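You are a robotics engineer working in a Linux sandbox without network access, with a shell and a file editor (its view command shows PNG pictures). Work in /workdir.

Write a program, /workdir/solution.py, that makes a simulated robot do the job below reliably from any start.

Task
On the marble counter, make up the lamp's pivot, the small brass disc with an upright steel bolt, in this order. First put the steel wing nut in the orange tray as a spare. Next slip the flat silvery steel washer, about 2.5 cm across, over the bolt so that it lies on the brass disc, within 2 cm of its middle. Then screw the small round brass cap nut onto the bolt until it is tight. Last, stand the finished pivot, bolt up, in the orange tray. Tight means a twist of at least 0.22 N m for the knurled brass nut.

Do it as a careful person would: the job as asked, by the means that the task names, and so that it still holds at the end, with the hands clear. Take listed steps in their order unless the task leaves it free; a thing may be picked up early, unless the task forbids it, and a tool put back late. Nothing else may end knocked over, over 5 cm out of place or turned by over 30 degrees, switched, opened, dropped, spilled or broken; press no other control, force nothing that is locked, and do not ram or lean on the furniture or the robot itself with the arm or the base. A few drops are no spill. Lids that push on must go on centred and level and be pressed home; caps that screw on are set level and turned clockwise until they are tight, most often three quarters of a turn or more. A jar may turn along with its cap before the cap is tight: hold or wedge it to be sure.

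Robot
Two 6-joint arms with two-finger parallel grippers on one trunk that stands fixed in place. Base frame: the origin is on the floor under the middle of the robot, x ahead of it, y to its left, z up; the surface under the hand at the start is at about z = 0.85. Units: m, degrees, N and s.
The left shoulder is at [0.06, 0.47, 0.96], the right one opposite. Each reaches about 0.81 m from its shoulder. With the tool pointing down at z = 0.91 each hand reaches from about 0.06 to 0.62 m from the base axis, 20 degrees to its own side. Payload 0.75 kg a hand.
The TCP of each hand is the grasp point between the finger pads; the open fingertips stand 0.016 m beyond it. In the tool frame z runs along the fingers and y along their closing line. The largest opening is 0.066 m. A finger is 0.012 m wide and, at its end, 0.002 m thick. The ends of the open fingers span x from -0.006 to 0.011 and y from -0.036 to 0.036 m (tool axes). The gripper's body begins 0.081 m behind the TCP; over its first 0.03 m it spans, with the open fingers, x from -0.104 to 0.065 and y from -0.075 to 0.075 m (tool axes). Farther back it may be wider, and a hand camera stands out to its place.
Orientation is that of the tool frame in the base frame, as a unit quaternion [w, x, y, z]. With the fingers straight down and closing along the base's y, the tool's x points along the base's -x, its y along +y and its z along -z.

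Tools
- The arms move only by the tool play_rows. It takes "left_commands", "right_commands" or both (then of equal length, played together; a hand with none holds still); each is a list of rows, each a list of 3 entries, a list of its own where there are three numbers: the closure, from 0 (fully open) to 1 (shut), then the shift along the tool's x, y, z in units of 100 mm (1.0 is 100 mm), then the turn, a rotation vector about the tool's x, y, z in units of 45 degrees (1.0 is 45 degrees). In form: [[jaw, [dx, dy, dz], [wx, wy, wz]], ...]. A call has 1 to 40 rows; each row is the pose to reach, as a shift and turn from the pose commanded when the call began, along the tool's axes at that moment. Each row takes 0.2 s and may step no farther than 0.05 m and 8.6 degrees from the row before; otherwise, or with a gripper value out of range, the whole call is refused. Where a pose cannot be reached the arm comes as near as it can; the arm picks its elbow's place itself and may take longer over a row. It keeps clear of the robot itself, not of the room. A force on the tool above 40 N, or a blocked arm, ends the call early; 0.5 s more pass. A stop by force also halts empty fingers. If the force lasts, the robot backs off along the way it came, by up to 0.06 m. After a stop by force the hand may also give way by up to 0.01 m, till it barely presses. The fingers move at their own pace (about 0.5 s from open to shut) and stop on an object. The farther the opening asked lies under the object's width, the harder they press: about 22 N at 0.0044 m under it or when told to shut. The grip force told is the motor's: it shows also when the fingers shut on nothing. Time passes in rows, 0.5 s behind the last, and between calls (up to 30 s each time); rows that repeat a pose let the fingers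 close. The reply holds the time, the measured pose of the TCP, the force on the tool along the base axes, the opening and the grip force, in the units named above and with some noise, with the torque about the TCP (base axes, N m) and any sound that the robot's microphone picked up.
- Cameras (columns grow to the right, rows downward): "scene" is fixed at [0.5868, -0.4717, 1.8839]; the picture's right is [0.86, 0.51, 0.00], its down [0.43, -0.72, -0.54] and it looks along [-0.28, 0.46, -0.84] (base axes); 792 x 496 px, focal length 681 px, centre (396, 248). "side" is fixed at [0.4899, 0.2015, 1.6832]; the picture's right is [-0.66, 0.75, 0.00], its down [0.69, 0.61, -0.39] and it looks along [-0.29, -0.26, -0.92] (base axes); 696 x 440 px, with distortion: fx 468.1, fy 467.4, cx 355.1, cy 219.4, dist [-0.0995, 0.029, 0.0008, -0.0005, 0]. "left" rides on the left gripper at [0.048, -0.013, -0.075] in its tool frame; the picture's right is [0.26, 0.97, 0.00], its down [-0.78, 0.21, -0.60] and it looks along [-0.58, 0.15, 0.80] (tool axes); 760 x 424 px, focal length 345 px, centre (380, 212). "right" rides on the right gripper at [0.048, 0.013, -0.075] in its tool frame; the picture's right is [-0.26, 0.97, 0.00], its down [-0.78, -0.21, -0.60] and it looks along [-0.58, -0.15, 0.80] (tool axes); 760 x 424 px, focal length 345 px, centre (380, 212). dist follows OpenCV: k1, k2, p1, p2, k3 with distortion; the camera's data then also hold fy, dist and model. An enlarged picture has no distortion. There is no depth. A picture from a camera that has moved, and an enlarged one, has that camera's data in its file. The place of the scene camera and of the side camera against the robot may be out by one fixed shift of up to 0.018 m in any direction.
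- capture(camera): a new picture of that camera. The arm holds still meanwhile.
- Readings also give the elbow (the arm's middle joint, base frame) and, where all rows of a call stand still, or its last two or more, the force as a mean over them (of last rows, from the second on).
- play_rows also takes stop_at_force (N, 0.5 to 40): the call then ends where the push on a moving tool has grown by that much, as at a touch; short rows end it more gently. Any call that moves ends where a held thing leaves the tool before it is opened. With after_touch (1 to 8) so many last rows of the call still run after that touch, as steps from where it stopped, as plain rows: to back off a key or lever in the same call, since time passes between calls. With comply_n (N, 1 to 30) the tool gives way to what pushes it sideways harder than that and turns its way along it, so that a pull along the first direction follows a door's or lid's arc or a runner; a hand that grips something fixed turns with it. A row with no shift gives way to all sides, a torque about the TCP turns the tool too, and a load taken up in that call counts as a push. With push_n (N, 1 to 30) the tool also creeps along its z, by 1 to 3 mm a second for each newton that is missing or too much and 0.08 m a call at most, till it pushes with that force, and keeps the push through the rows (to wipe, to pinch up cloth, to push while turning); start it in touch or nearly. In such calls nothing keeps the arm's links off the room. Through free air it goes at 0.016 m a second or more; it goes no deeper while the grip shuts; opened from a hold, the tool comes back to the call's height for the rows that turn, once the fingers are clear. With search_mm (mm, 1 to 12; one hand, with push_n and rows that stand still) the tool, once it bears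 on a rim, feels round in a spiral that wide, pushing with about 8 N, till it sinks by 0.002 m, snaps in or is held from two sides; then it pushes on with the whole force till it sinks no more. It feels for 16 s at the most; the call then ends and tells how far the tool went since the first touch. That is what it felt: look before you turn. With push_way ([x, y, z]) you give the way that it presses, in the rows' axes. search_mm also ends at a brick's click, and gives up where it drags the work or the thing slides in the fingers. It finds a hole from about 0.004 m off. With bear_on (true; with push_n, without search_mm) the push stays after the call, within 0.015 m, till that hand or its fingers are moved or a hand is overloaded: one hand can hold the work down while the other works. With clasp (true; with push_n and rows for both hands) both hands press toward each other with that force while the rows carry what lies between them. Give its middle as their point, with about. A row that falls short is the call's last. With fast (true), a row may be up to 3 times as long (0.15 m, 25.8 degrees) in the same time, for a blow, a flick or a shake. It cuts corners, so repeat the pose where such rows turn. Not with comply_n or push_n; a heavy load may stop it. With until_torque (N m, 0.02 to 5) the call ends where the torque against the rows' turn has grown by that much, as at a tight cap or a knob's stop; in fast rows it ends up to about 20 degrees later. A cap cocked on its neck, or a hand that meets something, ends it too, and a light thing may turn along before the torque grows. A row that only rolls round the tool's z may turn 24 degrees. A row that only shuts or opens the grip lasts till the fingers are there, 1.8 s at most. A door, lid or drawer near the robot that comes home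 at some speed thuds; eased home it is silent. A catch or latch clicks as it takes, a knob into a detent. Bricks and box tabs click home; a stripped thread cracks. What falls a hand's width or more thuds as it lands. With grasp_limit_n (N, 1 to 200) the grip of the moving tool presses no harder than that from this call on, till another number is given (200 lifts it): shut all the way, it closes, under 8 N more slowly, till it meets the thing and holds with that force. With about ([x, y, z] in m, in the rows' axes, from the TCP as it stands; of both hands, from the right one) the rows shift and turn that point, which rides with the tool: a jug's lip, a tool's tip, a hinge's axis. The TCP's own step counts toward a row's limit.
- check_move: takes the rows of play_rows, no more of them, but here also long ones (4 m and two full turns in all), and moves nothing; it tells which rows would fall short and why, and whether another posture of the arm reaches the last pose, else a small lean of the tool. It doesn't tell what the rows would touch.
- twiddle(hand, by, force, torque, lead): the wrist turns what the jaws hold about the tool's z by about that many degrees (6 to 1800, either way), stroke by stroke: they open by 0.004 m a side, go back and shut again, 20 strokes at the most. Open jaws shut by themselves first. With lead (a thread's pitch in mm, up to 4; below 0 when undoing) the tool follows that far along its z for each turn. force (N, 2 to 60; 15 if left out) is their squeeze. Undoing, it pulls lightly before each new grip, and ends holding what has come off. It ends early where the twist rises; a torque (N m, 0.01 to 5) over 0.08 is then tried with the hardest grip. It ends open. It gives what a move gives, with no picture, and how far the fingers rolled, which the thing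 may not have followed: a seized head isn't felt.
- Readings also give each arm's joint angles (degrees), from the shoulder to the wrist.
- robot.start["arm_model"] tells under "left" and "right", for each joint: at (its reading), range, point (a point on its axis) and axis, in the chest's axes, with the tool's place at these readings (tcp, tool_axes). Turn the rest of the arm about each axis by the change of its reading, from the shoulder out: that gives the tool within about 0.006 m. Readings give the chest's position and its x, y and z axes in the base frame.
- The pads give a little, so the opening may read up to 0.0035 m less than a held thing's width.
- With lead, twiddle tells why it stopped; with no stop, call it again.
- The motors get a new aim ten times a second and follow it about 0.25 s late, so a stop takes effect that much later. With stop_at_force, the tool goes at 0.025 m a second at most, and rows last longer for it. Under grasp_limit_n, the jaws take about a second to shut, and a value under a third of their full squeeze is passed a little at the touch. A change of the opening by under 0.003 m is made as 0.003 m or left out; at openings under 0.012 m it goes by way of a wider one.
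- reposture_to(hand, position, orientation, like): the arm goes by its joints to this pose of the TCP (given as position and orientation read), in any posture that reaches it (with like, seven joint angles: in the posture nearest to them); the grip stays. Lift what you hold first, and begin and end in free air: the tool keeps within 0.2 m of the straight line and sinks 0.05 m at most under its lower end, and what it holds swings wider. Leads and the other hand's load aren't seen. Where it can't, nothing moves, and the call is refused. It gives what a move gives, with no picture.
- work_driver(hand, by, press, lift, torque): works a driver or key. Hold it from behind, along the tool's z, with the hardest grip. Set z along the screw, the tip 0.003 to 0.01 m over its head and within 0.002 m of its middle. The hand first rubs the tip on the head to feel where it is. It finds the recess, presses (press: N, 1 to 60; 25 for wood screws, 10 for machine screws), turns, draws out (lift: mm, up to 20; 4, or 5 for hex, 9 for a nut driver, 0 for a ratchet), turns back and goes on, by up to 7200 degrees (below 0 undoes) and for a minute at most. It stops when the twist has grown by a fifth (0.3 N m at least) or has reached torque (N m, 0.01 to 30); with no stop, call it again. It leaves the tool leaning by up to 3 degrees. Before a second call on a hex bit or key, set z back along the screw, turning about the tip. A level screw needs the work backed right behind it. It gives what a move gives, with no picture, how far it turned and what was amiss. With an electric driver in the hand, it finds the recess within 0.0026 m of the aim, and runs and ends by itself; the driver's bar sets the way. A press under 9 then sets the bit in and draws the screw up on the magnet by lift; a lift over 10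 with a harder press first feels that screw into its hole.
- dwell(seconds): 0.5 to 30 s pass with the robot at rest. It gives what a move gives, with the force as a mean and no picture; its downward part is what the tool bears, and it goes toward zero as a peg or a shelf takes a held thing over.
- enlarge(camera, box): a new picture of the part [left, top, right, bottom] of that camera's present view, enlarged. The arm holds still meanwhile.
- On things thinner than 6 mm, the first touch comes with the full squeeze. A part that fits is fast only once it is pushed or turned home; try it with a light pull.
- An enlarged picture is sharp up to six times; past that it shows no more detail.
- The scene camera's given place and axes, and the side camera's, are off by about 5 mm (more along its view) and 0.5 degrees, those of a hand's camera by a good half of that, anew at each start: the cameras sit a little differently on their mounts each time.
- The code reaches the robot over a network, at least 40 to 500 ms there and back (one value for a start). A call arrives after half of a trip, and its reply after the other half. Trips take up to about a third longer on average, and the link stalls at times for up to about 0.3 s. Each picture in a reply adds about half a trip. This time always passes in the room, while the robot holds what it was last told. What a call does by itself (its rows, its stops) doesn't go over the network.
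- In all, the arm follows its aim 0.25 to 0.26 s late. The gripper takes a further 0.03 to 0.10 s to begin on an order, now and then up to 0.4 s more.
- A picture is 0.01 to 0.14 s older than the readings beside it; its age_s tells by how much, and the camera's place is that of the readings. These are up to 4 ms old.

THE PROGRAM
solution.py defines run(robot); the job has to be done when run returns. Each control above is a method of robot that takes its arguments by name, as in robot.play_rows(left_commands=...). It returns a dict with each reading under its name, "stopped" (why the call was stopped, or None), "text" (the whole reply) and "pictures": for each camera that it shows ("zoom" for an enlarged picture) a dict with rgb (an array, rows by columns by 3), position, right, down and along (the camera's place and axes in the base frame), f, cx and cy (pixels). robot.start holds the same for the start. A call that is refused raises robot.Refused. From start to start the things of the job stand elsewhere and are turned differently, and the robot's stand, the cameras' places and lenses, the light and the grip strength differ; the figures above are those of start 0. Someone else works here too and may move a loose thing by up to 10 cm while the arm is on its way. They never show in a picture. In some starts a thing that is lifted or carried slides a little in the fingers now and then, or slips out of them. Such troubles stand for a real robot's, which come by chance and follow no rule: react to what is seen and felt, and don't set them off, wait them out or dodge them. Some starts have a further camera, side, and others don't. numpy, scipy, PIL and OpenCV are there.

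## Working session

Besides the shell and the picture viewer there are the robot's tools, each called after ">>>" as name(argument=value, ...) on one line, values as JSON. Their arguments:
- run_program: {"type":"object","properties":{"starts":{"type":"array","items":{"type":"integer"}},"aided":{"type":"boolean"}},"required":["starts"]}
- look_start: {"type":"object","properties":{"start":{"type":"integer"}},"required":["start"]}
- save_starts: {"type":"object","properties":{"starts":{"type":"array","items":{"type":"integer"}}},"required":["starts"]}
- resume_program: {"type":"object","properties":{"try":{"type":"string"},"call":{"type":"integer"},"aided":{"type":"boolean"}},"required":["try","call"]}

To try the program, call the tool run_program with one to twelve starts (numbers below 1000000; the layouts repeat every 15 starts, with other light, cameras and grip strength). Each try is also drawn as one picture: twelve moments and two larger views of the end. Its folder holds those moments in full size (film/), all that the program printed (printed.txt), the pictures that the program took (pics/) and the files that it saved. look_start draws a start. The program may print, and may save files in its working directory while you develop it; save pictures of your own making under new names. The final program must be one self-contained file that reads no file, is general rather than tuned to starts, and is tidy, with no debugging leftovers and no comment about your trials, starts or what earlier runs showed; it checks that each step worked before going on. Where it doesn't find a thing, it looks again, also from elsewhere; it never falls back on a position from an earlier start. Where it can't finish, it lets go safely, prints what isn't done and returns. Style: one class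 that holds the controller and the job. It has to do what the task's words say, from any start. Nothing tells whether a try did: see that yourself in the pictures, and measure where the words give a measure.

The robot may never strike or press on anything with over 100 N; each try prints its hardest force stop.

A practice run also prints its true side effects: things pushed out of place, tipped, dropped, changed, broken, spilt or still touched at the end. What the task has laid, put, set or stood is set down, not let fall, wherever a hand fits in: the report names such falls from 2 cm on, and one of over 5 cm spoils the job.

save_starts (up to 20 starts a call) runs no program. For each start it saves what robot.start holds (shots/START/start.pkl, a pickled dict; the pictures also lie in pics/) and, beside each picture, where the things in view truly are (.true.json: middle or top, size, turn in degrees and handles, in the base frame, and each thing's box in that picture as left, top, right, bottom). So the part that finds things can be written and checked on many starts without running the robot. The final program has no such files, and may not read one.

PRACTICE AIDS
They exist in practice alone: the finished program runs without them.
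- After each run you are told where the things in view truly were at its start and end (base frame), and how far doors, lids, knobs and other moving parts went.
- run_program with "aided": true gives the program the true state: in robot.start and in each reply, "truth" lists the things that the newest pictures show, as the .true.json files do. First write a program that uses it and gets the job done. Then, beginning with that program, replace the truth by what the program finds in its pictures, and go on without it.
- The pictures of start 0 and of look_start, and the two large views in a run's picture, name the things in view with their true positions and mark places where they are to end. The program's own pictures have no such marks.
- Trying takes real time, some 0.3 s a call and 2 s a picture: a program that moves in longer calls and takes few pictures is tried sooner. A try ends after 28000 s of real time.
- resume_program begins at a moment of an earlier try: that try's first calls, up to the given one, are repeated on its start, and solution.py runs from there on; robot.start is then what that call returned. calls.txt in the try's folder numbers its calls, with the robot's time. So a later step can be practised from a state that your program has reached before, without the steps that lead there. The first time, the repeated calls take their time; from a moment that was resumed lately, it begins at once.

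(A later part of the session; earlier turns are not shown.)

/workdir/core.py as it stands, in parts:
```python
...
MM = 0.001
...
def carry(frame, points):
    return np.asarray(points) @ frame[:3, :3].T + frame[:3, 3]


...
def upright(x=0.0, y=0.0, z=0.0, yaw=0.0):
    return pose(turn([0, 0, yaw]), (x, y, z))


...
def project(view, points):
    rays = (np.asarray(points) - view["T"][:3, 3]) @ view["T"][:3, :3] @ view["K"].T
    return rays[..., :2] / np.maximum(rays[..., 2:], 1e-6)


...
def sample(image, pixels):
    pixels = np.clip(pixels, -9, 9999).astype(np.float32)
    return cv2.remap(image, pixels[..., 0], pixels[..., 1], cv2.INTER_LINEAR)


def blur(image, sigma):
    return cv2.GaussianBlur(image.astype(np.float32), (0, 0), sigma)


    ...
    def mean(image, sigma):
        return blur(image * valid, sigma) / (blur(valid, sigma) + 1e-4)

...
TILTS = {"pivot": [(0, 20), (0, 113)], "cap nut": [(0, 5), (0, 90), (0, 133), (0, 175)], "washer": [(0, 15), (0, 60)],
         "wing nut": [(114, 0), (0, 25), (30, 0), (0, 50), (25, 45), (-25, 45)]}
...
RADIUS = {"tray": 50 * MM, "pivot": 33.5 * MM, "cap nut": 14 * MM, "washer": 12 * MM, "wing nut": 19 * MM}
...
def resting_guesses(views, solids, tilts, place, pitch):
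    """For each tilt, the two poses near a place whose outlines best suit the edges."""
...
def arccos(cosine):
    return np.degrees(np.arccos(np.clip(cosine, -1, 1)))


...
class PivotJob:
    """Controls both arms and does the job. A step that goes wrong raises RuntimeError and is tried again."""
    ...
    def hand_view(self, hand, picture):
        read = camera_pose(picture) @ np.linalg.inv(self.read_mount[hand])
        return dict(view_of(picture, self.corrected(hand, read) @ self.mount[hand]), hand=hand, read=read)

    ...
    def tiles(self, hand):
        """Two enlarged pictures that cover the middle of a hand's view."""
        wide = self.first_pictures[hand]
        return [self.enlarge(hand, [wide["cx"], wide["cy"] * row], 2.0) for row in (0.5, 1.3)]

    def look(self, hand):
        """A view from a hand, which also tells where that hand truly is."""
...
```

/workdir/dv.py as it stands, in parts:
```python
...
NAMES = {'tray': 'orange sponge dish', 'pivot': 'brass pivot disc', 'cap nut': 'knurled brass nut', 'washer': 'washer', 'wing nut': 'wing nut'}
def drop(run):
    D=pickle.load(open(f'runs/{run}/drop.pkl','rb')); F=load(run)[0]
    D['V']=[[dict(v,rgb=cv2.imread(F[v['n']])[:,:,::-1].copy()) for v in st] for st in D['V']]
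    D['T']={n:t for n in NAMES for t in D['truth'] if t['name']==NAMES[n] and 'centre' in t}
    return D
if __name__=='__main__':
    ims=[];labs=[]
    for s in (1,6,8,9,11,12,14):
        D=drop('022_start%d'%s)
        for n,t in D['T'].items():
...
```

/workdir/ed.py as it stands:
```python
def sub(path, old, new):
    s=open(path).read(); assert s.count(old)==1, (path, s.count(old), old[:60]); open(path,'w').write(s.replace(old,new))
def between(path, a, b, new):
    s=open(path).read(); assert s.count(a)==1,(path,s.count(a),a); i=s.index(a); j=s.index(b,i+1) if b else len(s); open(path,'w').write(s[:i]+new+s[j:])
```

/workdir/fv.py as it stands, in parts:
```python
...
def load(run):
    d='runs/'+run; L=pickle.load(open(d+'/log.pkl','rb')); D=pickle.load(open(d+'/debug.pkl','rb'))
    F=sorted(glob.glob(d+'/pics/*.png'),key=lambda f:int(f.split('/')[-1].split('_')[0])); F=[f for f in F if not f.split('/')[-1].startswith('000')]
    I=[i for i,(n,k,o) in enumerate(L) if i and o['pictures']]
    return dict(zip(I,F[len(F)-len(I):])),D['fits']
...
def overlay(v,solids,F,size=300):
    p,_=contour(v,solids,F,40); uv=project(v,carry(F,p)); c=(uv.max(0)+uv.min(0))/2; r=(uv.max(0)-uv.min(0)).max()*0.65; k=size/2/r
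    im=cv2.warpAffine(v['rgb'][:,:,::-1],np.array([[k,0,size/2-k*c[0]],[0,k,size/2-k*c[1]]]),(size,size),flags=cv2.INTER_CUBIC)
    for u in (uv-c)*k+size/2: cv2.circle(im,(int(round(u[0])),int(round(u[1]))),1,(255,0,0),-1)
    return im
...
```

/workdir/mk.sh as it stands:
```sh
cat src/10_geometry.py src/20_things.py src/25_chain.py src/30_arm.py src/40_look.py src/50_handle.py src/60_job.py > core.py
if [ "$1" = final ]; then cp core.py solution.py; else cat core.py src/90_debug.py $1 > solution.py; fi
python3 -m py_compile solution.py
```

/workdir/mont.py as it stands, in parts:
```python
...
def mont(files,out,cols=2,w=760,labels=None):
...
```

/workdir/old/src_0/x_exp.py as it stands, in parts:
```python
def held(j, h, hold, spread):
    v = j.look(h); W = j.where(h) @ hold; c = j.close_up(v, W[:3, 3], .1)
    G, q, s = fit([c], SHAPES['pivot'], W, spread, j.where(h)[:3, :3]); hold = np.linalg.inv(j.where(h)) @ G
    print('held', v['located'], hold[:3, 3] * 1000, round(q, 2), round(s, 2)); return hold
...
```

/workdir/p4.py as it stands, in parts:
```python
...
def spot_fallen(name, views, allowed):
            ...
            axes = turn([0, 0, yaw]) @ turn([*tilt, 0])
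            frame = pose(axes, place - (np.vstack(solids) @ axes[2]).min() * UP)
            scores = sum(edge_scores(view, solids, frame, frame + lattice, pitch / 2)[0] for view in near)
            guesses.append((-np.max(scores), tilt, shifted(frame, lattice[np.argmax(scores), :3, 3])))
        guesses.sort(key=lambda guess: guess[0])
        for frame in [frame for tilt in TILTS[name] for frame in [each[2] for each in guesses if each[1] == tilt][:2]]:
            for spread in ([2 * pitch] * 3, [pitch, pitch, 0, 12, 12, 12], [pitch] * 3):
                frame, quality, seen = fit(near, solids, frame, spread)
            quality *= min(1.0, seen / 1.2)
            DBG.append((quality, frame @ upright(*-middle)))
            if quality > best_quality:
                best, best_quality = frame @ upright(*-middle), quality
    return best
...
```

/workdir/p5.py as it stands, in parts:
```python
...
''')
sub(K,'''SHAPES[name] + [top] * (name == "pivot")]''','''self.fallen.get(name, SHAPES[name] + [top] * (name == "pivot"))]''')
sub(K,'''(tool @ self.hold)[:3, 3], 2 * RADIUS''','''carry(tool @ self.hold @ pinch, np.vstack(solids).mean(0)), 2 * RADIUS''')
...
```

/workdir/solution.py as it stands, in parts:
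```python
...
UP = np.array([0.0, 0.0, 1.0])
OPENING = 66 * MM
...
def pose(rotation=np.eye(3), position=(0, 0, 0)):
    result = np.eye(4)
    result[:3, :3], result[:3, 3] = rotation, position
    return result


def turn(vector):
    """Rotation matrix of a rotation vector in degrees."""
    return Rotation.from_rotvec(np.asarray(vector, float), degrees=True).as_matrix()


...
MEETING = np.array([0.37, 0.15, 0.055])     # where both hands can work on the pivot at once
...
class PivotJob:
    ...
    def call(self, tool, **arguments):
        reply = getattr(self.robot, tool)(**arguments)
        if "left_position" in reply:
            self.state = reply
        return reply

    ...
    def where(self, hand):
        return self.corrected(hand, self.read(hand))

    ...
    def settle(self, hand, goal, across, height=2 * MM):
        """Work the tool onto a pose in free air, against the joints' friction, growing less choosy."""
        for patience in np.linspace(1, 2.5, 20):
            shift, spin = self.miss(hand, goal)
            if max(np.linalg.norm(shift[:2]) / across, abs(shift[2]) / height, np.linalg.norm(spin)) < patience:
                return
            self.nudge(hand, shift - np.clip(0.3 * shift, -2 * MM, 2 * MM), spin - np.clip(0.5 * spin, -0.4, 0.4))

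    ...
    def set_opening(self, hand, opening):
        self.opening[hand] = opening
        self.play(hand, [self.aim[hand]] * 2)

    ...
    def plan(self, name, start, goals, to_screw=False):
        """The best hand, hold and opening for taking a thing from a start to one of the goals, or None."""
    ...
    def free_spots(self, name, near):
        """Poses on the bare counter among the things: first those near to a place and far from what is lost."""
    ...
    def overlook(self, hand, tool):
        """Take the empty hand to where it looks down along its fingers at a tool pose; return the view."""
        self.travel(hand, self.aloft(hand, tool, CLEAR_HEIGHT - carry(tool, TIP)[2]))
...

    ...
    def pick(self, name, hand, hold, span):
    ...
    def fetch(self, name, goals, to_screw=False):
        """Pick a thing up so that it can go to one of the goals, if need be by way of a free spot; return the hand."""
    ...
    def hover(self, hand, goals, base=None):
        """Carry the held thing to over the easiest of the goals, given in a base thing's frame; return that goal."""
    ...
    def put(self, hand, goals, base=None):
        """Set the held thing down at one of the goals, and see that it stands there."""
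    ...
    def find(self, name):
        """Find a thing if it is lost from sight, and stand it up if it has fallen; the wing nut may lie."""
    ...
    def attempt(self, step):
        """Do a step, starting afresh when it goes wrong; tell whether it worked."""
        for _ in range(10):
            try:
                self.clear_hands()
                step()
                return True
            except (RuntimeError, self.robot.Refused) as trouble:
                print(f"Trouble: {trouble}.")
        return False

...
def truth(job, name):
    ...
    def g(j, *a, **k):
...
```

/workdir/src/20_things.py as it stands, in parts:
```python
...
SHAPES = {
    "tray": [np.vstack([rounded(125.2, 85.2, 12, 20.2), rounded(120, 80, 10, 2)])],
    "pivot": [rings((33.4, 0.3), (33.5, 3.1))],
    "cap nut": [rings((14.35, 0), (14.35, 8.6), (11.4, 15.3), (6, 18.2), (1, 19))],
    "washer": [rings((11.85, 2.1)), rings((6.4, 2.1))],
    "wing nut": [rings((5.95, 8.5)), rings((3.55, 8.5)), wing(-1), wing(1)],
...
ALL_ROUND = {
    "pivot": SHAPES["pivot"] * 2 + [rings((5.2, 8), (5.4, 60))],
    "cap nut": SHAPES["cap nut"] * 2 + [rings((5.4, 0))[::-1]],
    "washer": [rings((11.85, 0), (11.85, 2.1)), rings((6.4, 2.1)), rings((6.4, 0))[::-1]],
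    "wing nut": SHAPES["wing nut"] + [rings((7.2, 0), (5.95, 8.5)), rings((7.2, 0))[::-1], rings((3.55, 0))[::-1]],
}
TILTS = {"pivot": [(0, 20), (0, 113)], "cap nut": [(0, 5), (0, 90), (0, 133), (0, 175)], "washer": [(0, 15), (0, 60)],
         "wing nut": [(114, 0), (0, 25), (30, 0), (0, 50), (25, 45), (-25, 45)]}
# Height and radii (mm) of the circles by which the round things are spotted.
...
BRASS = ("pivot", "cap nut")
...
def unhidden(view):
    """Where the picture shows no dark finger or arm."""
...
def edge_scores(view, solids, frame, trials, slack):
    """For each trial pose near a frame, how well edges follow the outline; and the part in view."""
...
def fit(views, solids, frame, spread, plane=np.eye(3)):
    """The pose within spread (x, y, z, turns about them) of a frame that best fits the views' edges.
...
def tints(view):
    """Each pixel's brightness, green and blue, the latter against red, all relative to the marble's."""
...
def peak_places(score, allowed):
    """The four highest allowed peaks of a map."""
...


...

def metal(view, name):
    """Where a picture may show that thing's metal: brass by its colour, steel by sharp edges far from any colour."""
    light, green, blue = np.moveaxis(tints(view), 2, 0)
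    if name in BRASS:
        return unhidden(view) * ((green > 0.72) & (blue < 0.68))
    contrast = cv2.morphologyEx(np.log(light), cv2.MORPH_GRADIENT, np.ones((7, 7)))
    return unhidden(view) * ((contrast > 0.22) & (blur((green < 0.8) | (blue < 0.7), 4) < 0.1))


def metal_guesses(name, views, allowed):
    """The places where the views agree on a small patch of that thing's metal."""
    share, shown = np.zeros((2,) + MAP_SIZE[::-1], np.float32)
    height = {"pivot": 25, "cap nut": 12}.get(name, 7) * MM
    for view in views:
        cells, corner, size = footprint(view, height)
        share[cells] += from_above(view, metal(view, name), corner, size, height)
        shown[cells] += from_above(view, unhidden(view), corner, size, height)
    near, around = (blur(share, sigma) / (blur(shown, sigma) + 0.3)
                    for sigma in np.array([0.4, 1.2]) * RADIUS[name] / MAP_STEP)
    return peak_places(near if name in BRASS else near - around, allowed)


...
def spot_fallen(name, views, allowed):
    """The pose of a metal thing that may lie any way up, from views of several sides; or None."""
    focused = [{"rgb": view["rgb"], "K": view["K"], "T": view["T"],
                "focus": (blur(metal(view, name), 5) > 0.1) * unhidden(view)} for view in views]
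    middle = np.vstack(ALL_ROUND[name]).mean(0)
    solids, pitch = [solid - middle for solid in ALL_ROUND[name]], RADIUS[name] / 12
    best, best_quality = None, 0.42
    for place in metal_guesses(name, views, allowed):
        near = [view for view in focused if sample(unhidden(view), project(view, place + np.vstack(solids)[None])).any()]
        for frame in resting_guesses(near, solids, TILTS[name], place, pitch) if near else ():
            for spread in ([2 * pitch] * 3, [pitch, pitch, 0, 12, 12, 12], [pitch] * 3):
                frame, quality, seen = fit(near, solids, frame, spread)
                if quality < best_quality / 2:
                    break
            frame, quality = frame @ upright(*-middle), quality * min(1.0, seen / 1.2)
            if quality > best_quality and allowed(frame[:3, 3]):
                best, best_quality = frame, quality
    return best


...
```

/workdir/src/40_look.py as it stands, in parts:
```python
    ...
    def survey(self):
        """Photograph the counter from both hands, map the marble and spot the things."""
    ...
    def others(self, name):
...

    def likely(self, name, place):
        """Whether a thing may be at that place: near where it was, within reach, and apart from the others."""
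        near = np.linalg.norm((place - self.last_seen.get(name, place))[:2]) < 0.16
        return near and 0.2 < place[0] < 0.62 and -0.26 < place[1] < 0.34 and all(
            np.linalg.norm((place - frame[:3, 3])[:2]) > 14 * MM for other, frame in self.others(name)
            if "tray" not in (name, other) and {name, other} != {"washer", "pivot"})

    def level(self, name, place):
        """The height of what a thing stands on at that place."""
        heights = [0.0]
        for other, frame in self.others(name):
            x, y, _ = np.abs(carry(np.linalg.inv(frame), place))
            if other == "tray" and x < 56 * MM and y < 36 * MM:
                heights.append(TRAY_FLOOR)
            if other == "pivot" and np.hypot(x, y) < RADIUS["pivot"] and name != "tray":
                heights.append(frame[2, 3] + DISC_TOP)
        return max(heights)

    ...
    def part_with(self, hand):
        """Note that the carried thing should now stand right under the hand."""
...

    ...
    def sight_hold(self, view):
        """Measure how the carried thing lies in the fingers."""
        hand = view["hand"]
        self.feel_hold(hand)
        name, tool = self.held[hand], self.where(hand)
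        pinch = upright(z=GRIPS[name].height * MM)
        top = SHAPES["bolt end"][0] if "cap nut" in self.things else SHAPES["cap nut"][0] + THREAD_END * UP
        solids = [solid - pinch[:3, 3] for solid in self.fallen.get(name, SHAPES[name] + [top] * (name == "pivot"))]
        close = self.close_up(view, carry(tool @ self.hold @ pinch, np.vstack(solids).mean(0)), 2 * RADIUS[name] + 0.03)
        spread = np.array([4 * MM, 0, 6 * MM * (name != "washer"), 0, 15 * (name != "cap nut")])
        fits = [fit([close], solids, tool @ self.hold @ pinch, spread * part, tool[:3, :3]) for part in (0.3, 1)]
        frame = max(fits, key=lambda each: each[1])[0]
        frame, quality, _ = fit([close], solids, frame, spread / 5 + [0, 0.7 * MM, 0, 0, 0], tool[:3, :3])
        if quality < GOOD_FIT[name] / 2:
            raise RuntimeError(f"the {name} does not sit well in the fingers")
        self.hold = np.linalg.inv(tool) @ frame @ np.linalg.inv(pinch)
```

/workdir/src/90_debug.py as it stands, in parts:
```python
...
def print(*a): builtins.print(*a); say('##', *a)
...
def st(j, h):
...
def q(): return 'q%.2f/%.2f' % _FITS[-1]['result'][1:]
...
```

```bash
cd /workdir && awk '/## wing nut win/{f=1} f' runs/024_start1/out.txt | grep -v -E "settle|> clear_h|> stow_w|seek x0" | cut -c1-170 | head -78; echo; awk '/## cap nut cap/{f=1} f' runs/024_start4/out.txt | grep -E "seek_f|sight|##|> pick|stand" | cut -c1-150 | head -24
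```

```text
69 ## wing nut win@(326 -41 41) t1 y138 -> win@(319 0 5) t114 y-157
69  > pick wing nut right t147
73   travel x4 L tips(252.4 378.1 158.4) z(0.1 -0.1) r-22 lag(-2 2 2) F(9 -6 3) w66.0 
76   travel x3 R tips(327.1 -44.3 111.9) z(0.3 0.5) r-38 lag(-1 4 -4) F(-12 -19 -6) w41.0 
79   sight RAISED q0.30/0.75
79 ## Trouble: the wing nut is not where it was expected.
79  > search wing nut t171
81   travel x2 R tips(286.5 -43.3 169.5) z(-7.2 -1.6) r-45 lag(-1 2 -5) F(-11 -20 -9) w66.0 
88   travel x3 R tips(250.2 -376.7 159.9) z(-0.3 0.9) r-22 lag(-0 -3 1) F(10 5 3) w66.0 
91   travel x3 L tips(286.7 32.1 165.5) z(-7.0 2.2) r-45 lag(-1 -1 -1) F(-11 21 -9) w66.0 
98   travel x3 L tips(250.1 378.0 160.1) z(0.1 -0.4) r-22 lag(-0 2 1) F(10 -6 3) w66.0 
100   travel x2 R tips(285.0 -160.5 167.0) z(-7.3 0.6) r-49 lag(0 1 -3) F(-10 -12 -6) w66.0 
104   seek_fallen x0 wing nut tilt 117 (323.0 -4.9 2.2) win@(319 0 5) t114 y-157
104  > pick wing nut right t246
106   travel x2 R tips(309.9 -12.5 123.2) z(9.0 4.0) r-41 lag(-0 2 -4) F(-9 -19 -4) w24.8 
109   sight x1 wing nut q0.65/0.99 at(322.8 -5.0) moved(0.0 0.0) win@(319 0 5) t114 y-157
114   sight x1 wing nut q0.62/0.99 at(322.9 -5.0) moved(0.0 0.0) win@(319 0 5) t114 y-157
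119   sight x1 wing nut q0.60/0.87 at(322.8 -5.0) moved(0.0 0.0) win@(319 0 5) t114 y-157
125   lower x3 miss(-0.9 -1.6 0.3) R tips(326.3 -1.9 8.1) z(9.4 4.3) r-42 lag(-2 -2 -6) F(-6 -12 0) w24.8 
133   press x1 -3 R tips(326.2 -3.2 10.7) z(9.5 4.2) r-42 lag(0 1 6) F(-3 -7 -4) w24.8
133   lower x7 miss(-0.8 -0.2 -2.3) R tips(326.2 -3.2 10.7) z(9.5 4.2) r-42 lag(0 1 6) F(-3 -7 -4) w24.8 
138   lower x5 miss(-1.3 -0.8 -0.9) R tips(326.4 -3.2 6.0) z(9.5 4.0) r-42 lag(-1 -1 -7) F(-3 -7 3) w24.8 
139   set_opening x1 R tips(327.4 -3.2 6.5) z(9.8 3.9) r-42 lag(-2 -1 -8) F(-4 -10 4) w9.4 grip20
139  > put right tray t327
142   travel x3 R tips(312.2 -90.9 49.3) z(9.0 -4.4) r-93 lag(-0 -2 10) F(8 16 -2) w8.0 win@(311 -83 50) t92 y149
145   sight_hold x1 q0.26/0.39 hold(7.0 -0.3 13.1) up(-28.1 0.0) win@(311 -83 50) t92 y149
145   sight x0 tray q0.85/0.52 at(343.6 -86.8) moved(-0.0 0.0) tra@(339 -85 11) t0 y-166
150   sight_hold x1 q0.39/0.30 hold(11.2 -0.3 4.8) up(-38.7 0.0) win@(312 -87 30) t92 y150
150   sight x0 tray q0.76/0.54 at(346.2 -88.0) moved(0.6 -2.5) tra@(339 -85 11) t0 y-166
158   lower x2 miss(0.7 -0.5 -0.4) R tips(324.8 -101.4 20.2) z(32.6 -18.2) r-118 lag(-0 -0 -5) F(-5 -12 2) w8.0 win@(322 -92 18) t92 y148
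171   lower x5 miss(0.4 0.5 2.0) R tips(325.0 -102.5 17.7) z(32.7 -18.4) r-117 lag(-1 -2 -5) F(-1 -8 2) w8.0 win@(322 -93 16) t92 y148
173   lower x2 miss(0.5 0.4 1.4) R tips(324.5 -103.4 13.0) z(32.4 -18.9) r-117 lag(-1 -2 -5) F(-2 -7 3) w8.0 win@(322 -94 11) t92 y148
178   press x1 -3 R tips(328.0 -103.3 12.5) z(33.7 -19.2) r-117 lag(1 -3 -8) F(-4 -7 7) w8.0
178   lower x5 miss(-3.0 0.3 -13.1) R tips(328.0 -103.3 12.5) z(33.7 -19.2) r-117 lag(1 -3 -8) F(-4 -7 7) w8.0 win@(325 -93 11) t93 y149
178 ## Trouble: the wing nut caught on something on its way down.
178  > put right t421
178  > let_go right t421
182   press x1 -4.4 R tips(334.1 -103.9 12.7) z(35.4 -19.6) r-117 lag(1 -3 -6) F(-5 -8 4) w8.0
182   lower x4 miss(-6.0 0.6 -12.7) R tips(334.1 -103.9 12.7) z(35.4 -19.6) r-117 lag(1 -3 -6) F(-5 -8 4) w8.0 win@(331 -94 11) t93 y150
183   set_opening x1 R tips(334.5 -104.0 12.6) z(35.6 -19.7) r-117 lag(1 -3 -6) F(-1 -4 0) w25.0 grip0
185   travel x2 R tips(267.2 -65.4 105.3) z(36.0 -19.4) r-114 lag(-1 1 -5) F(-3 -18 -3) w25.0 
187 ## Trouble: the place for the wing nut is out of reach.
187  > pick wing nut right t443
190   travel x3 R tips(333.3 -104.6 104.3) z(-8.3 5.3) r103 lag(1 0 -4) F(-13 -14 -5) w25.0 
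193   sight x1 wing nut q0.34/1.00 at(331.7 -102.7) moved(4.0 -3.4) win@(333 -95 10) t90 y150
198   sight x1 wing nut q0.29/1.00 at(331.5 -102.5) moved(0.0 0.0) win@(333 -95 10) t90 y150
203   sight RAISED q0.18/0.89
203 ## Trouble: the wing nut is not where it was expected.
204  set_opening x1 R tips(330.5 -102.6 17.8) z(-9.1 4.6) r108 lag(-2 -1 -7) F(1 1 5) w25.0 grip0
206  travel x2 R tips(342.8 -110.1 102.2) z(-9.0 5.0) r107 lag(1 1 -2) F(-14 -13 -5) w25.0 
208  > search wing nut t489
211   travel x3 R tips(286.8 -158.0 166.3) z(-7.8 0.5) r-50 lag(-3 -3 6) F(10 12 1) w66.0 
216   travel x1 R tips(284.8 -41.2 170.4) z(-7.4 -1.5) r-46 lag(0 0 -4) F(-13 -23 -10) w66.0 
223   travel x3 R tips(252.3 -378.4 160.0) z(-0.4 0.7) r-22 lag(-2 -1 1) F(11 5 3) w66.0 
226   travel x3 L tips(285.8 32.9 164.9) z(-7.2 2.3) r-44 lag(-0 -2 -0) F(-11 20 -9) w66.0 
230   seek_fallen x0 wing nut tilt 0 False win@(333 -95 10) t90 y150
231   travel x1 L tips(285.4 119.1 164.1) z(-7.6 1.1) r-47 lag(-1 3 11) F(11 -15 5) w66.0 
236   travel x1 L tips(284.4 218.0 167.2) z(-8.1 -0.0) r-42 lag(-0 3 4) F(10 -10 3) w66.0 
240   seek_fallen x0 wing nut tilt 0 False win@(333 -95 10) t90 y150
242   travel x2 L tips(252.4 377.9 160.0) z(-0.3 -0.4) r-22 lag(-2 2 2) F(9 -7 5) w66.0 
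244   travel x2 R tips(366.2 -162.9 134.1) z(-7.7 0.5) r-40 lag(-1 3 -2) F(-14 -13 -6) w66.0 
249   travel x1 R tips(366.3 -41.3 132.0) z(-6.2 -0.1) r-39 lag(-1 0 -4) F(-18 -23 -10) w66.0 
256   travel x3 R tips(250.8 -379.4 160.5) z(-0.2 0.8) r-21 lag(-1 -0 -0) F(11 6 3) w66.0 
259   travel x3 L tips(367.8 33.1 130.7) z(-5.0 -1.2) r-38 lag(-3 -2 -1) F(-15 22 -8) w66.0 
263   seek_fallen x0 wing nut tilt 0 False win@(333 -95 10) t90 y150
264   travel x1 L tips(364.5 118.9 126.3) z(-7.8 1.2) r-39 lag(-0 2 13) F(15 -16 3) w66.0 
269   travel x1 L tips(364.2 218.5 126.8) z(-7.9 -0.1) r-34 lag(0 2 8) F(13 -11 2) w66.0 
273   seek_fallen x0 wing nut tilt 0 False win@(333 -95 10) t90 y150
276   travel x3 L tips(252.0 379.4 160.1) z(-0.2 -0.5) r-22 lag(-2 1 -0) F(9 -6 3) w66.0 
278   travel x2 R tips(234.2 -161.9 137.0) z(-7.5 0.7) r-53 lag(1 2 -4) F(-8 -12 -5) w66.0 
283   travel x1 R tips(235.0 -42.5 133.1) z(-7.4 -1.8) r-50 lag(0 1 -4) F(-8 -18 -6) w66.0 
290   travel x3 R tips(251.2 -378.6 160.1) z(-0.2 1.2) r-22 lag(-1 -1 -0) F(11 5 3) w66.0 
293   travel x3 L tips(236.4 33.3 130.3) z(-7.1 2.2) r-49 lag(-1 -2 -1) F(-7 18 -6) w66.0 
297   seek_fallen x0 wing nut tilt 0 False win@(333 -95 10) t90 y150
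298   travel x1 L tips(237.2 120.2 126.7) z(-7.7 0.9) r-51 lag(-2 1 9) F(9 -14 2) w66.0 
303   travel x1 L tips(235.4 218.5 125.4) z(-7.8 0.1) r-47 lag(-1 2 6) F(8 -11 3) w66.0 
307   seek_fallen x0 wing nut tilt 0 False win@(333 -95 10) t90 y150
307 ## Trouble: the wing nut is nowhere to be seen.

272 ## cap nut cap@(342 100 34) t36 y-96 -> cap@(399 98 14) t90 y34
272 > pick cap nut left t741
276  sight RAISED q0.06/1.00
276 ## Trouble: the cap nut is not where it was expected.
294  seek_fallen x0 cap nut tilt 0 False cap@(399 98 14) t90 y34
308  seek_fallen x0 cap nut tilt 0 False cap@(399 98 14) t90 y34
327  seek_fallen x0 cap nut tilt 83 (389.6 159.5 10.4) cap@(399 98 14) t90 y34
327 > stand_up cap nut t937
327  > pick cap nut left t937
332   sight RAISED q0.16/1.00
332 ## Trouble: the cap nut is not where it was expected.
351  seek_fallen x0 cap nut tilt 0 False cap@(399 98 14) t90 y34
366  seek_fallen x0 cap nut tilt 0 False cap@(399 98 14) t90 y34
385  seek_fallen x0 cap nut tilt 82 (389.3 158.9 10.7) cap@(399 98 14) t90 y34
385 > stand_up cap nut t1124
385  > pick cap nut left t1124
390   sight RAISED q0.14/1.00
390 ## Trouble: the cap nut is not where it was expected.
409  seek_fallen x0 cap nut tilt 0 False cap@(399 98 14) t90 y34
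424  seek_fallen x0 cap nut tilt 0 False cap@(399 98 14) t90 y34
443  seek_fallen x0 cap nut tilt 84 (389.6 159.3 10.6) cap@(399 98 14) t90 y34
443 > stand_up cap nut t1305
443  > pick cap nut left t1305
448   sight RAISED q0.13/1.00
```

```bash
cd /workdir && cat > rp.py <<'E'
"""replay of logged looks"""
from dv import *
class Fake:
    def __init__(s,run):
        s.L=pickle.load(open(f'runs/{run}/log.pkl','rb')); s.F=load(run)[0]; s.i=0
    def __getattr__(s,tool):
        def f(**k):
            s.i+=1; t,_,o=s.L[s.i]; assert t==tool,(s.i,t,tool)
            return dict(o,pictures={c:dict(p,rgb=cv2.imread(s.F[s.i])[:,:,::-1].copy()) for c,p in o['pictures'].items()})
        return f
def job_at(run,n):
    d=pickle.load(open(f'runs/{run}/debug.pkl','rb')); j=PivotJob.__new__(PivotJob); r=Fake(run); r.i=n
    j.__dict__.update(pickle.loads(d['states'][max(k for k in d['states'] if k<=n)]),robot=r,state=r.L[n][2],first_pictures=d['first'],marble=tuple(m.astype(np.float32) for m in d['marble'])); return j
def search_views(run,a,b):
    j=job_at(run,a); L=j.robot.L; V=[]
    for i in range(a,b):
        if L[i][0]=='capture' and L[i][1]['camera']!='scene' and L[i+1][0]==L[i+2][0]=='enlarge':
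            j.robot.i=i-2; h=L[i][1]['camera']; j.look(h); V+=[j.hand_view(h,t) for t in j.tiles(h)]
    T={n:t for n in NAMES for t in j.state['truth'] if t['name']==NAMES[n] and 'centre' in t}
    return j,V,T
E
cat > fallen.py <<'E'
from rp import *
import time,core,os
from multiprocessing import Pool
CASES=[(1,'wing nut'),(1,'cap nut'),(4,'cap nut'),(6,'pivot'),(6,'cap nut'),(6,'wing nut'),(8,'pivot'),(9,'wing nut'),(11,'cap nut'),(12,'cap nut'),(14,'wing nut'),
 (('024_start1',79,105),'wing nut'),(('024_start1',208,231),'wing nut'),(('024_start1',241,264),'wing nut'),(('024_start4',277,295),'cap nut'),(('024_start4',309,328),'cap nut')]
def data(s,n):
    if isinstance(s,int):
        D=drop('022_start%d'%s); return [v for st in D['V'] for v in st[1:]],D['T'],D['last'][n]
    j,V,T=search_views(*s); return V,T,j.last_seen[n]
def one(a):
    s,n=a; V,T,last=data(s,n); t=T[n]
    P={m:np.array(u['centre'])-[0,0,.85] for m,u in T.items()}; p=P[n]; t0=time.time()
    al=lambda q: np.linalg.norm((q-last)[:2])<.2 and .2<q[0]<.62 and -.26<q[1]<.34 and all(np.linalg.norm((q-P[m])[:2])>.014 for m in P if m not in(n,'tray'))
    C=[int(np.linalg.norm((q-p)[:2])*1000) for q in metal_guesses(n,V,al)]
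    F=None if len(sys.argv)>1 else spot_fallen(n,V,al)
    if F is None: print(s,n,C,'none'); F=upright(*p[:2])
    else: print(s,n,C,'t%d'%t['tilt'],'%.0fs'%(time.time()-t0),'q%.2f t%.0f d%.0f'%(fit(V,ALL_ROUND[n],F,[.1*MM])[1],arccos(F[2,2]),np.linalg.norm(carry(F,[0,0,{'pivot':.03,'cap nut':.0095,'wing nut':.0098}[n]])-p)*1000))
    v=max(V,key=lambda v:edge_scores(v,ALL_ROUND[n],F,F[None],MM)[1]); return overlay(v,ALL_ROUND[n],F,160),'%s t%d'%(n,t['tilt'])
if __name__=='__main__':
    R=Pool(2).map(one,CASES,1)
    mont([r[0] for r in R],'v/a.jpg',8,160,[r[1] for r in R])
E
python3 - <<'E'
from ed import *
p='src/20_things.py'
between(p,'def metal(view, name):','def metal_guesses','''def metal(view, name):
    """Where a picture shows sharp edges in the colour of that thing's metal."""
    light, green, blue = np.moveaxis(tints(view), 2, 0)
    contrast = cv2.morphologyEx(np.log(light * blue), cv2.MORPH_GRADIENT, np.ones((7, 7)))
    colour = (green > 0.72) & (blue < 0.68) if name in BRASS else (green > 0.8) & (blue > 0.7)
    return unhidden(view) * ((contrast > 0.22) & (blur(colour, 3) > 0.7))


''')
sub(p,'peak_places(near if name in BRASS else near - around, allowed)','peak_places(near - around / 2, allowed)')
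E
sh mk.sh; python3 fallen.py c
```

```text
1 cap nut [4, 72] none
4 cap nut [5, 65, 77] none
6 cap nut [6] none
8 pivot [33] none
11 cap nut [9, 5, 132, 106] none
14 wing nut [1, 163, 158, 188] none
('024_start1', 208, 231) wing nut [71, 101, 120, 8] none
('024_start4', 277, 295) cap nut [9, 48, 41, 69] none
1 wing nut [2, 150, 99, 257] none
6 pivot [27] none
6 wing nut [9, 63, 114, 167] none
9 wing nut [8, 145, 114, 90] none
12 cap nut [12, 10] none
('024_start1', 79, 105) wing nut [166, 4, 56, 167] none
('024_start1', 241, 264) wing nut [99, 8, 74, 183] none
('024_start4', 309, 328) cap nut [7, 32, 68, 52] none
```

View /workdir/v/a.jpg

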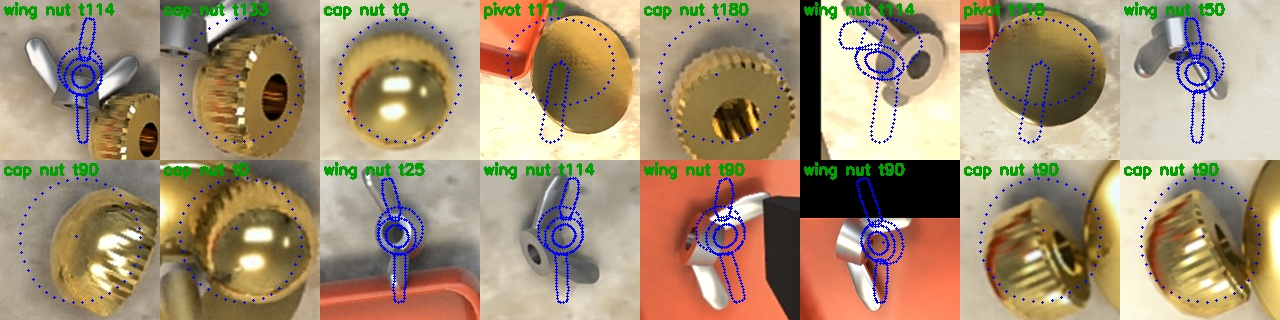

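```bash
cd /workdir && python3 - <<'E'
from ed import *
p='src/20_things.py'
sub(p,'"wing nut": [(114, 0), (0, 25),','"wing nut": [(114, 0), (88, 15), (88, -15), (0, 25),')
E
sh mk.sh; time python3 fallen.py
```

```text
real	2m32.137s
user	4m41.950s
sys	0m18.453s
```

View /workdir/v/a.jpg

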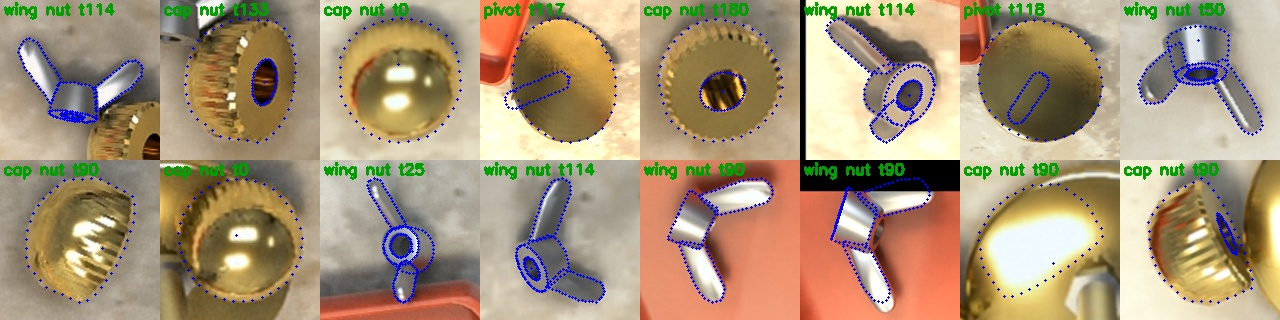

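```bash
cd /workdir && cat > fg3.py <<'E'
from rp import *
j,V,T=search_views('024_start4',277,295); n='cap nut'; p=np.array(T[n]['centre'])-[0,0,.85]
al=functools.partial(j.likely,n)
focused=[{"rgb": v["rgb"], "K": v["K"], "T": v["T"],"focus": (blur(metal(v, n), 5) > 0.1) * unhidden(v)} for v in V]
middle = np.vstack(ALL_ROUND[n]).mean(0); solids, pitch = [x - middle for x in ALL_ROUND[n]], RADIUS[n] / 12
for place in metal_guesses(n,V,al):
    near = [v for v in focused if sample(unhidden(v), project(v, place + np.vstack(solids)[None])).any()]; print(((place-p)[:2]*1000).round(),len(near))
    for frame in resting_guesses(near, solids, TILTS[n], place, pitch):
        for spread in ([2 * pitch] * 3, [pitch, pitch, 0, 12, 12, 12], [pitch] * 3):
            frame, quality, seen = fit(near, solids, frame, spread)
        print('  q%.2f s%.1f t%.0f low%.0f'%(quality,seen,arccos(frame[2,2]),carry(frame,np.vstack(solids))[:,2].min()*1000),end=';')
    print()
E
python3 fg3.py
```

```text
[1. 9.] 4
  q0.33 s2.6 t9 low-2;  q0.32 s2.6 t16 low-1;  q0.33 s2.6 t91 low-2;  q0.29 s2.5 t88 low-4;  q0.32 s2.4 t120 low-2;  q0.31 s2.2 t142 low3;  q0.30 s2.4 t157 low-5;  q0.31 s2.4 t156 low-4;
[-30.  39.] 6
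  q0.44 s2.6 t22 low-1;  q0.44 s2.5 t17 low1;  q0.41 s3.4 t61 low-8;  q0.42 s2.7 t83 low-5;  q0.31 s2.5 t135 low1;  q0.32 s2.5 t128 low1;  q0.34 s2.5 t158 low-2;  q0.34 s2.5 t157 low-3;
[-33.  25.] 4
  q0.42 s2.7 t21 low-0;  q0.43 s2.6 t28 low-3;  q0.53 s2.8 t103 low-2;  q0.53 s2.8 t98 low-3;  q0.58 s2.8 t113 low-5;  q0.59 s2.8 t114 low-5;  q0.25 s2.8 t150 low-4;  q0.33 s2.5 t169 low-3;
[-28.  64.] 6
  q0.21 s3.0 t17 low-2;  q0.20 s3.2 t14 low-3;  q0.33 s3.4 t88 low-1;  q0.34 s2.8 t89 low4;  q0.16 s4.0 t126 low-2;  q0.18 s3.7 t120 low-2;  q0.14 s3.3 t175 low-4;  q0.15 s3.3 t177 low2;
```

```bash
cd /workdir && python3 - <<'E'
from ed import *
p='src/20_things.py'
sub(p,'best, best_quality = None, 0.42','best, best_quality = None, 0.47')
sub(p,'''            frame, quality = frame @ upright(*-middle), quality * min(1.0, seen / 1.2)
            if quality > best_quality and allowed(frame[:3, 3]):
                best, best_quality = frame, quality
''','''            quality *= min(1.0, seen / 1.2)
            if quality > best_quality and allowed(np.r_[frame[:2, 3], carry(frame, points)[:, 2].min()]):
                best, best_quality = frame @ upright(*-middle), quality
''')
sub(p,'''    best, best_quality = None, 0.47
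''','''    points = np.vstack(solids)
    best, best_quality = None, 0.47
''')
sub(p,'project(view, place + np.vstack(solids)[None])','project(view, place + points[None])')
p='src/40_look.py'
between(p,'    def likely(self, name, place):','    def level(','''    def likely(self, name, place):
        """Whether a thing may rest at that place: near where it was, within reach, and apart from the others."""
        near = np.linalg.norm((place - self.last_seen.get(name, place))[:2]) < 0.16
        within_reach = 0.2 < place[0] < 0.62 and -0.26 < place[1] < 0.34
        apart = all(np.linalg.norm((place - frame[:3, 3])[:2]) > 14 * MM for other, frame in self.others(name)
                    if "tray" not in (name, other) and {name, other} != {"washer", "pivot"})
        return near and within_reach and apart and place[2] > self.level(name, place) - 6 * MM

''')
sub(p,'''        name, tool = self.held[hand], self.where(hand)
        pinch''','''        name, tool = self.held[hand], self.where(hand)
        if name in self.fallen:
            return
        pinch''')
sub(p,'''self.fallen.get(name, SHAPES[name] + [top] * (name == "pivot"))]''','''SHAPES[name] + [top] * (name == "pivot")]''')
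sub(p,'"""Measure how the carried thing lies in the fingers."""','"""Measure how a thing that was taken upright now lies in the fingers."""')
E
cat > exp_fall.py <<'E'
def prepare(robot): return PivotJob(robot)
def experiment(j):
    j.survey(); rng=np.random.default_rng()
    def topple(name,z):
        j.find(name); points=np.vstack(ALL_ROUND[name]); spots=j.free_spots(name,MEETING*[1,.4,0])[:6]
        for swing in (80,75,70,65):
            axes=turn([0,-swing,0]); leaning=pose(axes,z*UP-np.r_[(axes@points.mean(0))[:2],(points@axes[2]).min()])
            goals=[f@upright(yaw=y)@leaning for f in spots for y in range(0,360,30)]
            way=j.plan(name,j.things[name],goals)
            if way: break
        hand=way[0]; j.pick(name,*way); g=j.hover(hand,goals); j.look(hand); j.settle(hand,g@np.linalg.inv(j.hold),3*MM); a=truth(j,name)
        j.set_opening(hand,OPENING); j.call('dwell',seconds=2); j.part_with(hand); j.overlook(hand,j.where(hand)); j.call('capture',camera='scene'); j.call('dwell',seconds=.5); print(name,a,'->',truth(j,name))
    def bring(name):
        j.find(name); spots=j.free_spots(name,MEETING)[:5]; j.put(j.fetch(name,lambda _:spots),spots)
    if rng.random()<.5:
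        j.attempt(lambda:topple('wing nut',.02)); print(j.attempt(j.stow_wing_nut),truth(j,'wing nut'))
    name=['cap nut','pivot'][int(rng.random()<.4)]
    j.attempt(lambda:topple(name,.003))
    print(j.attempt(lambda:bring(name)),truth(j,name))
    j.attempt(j.withdraw)
E
sh mk.sh exp_fall.py; sed -i 's/for _ in range(10):/for _ in range(6):/' solution.py
```

```text
(no output)
```

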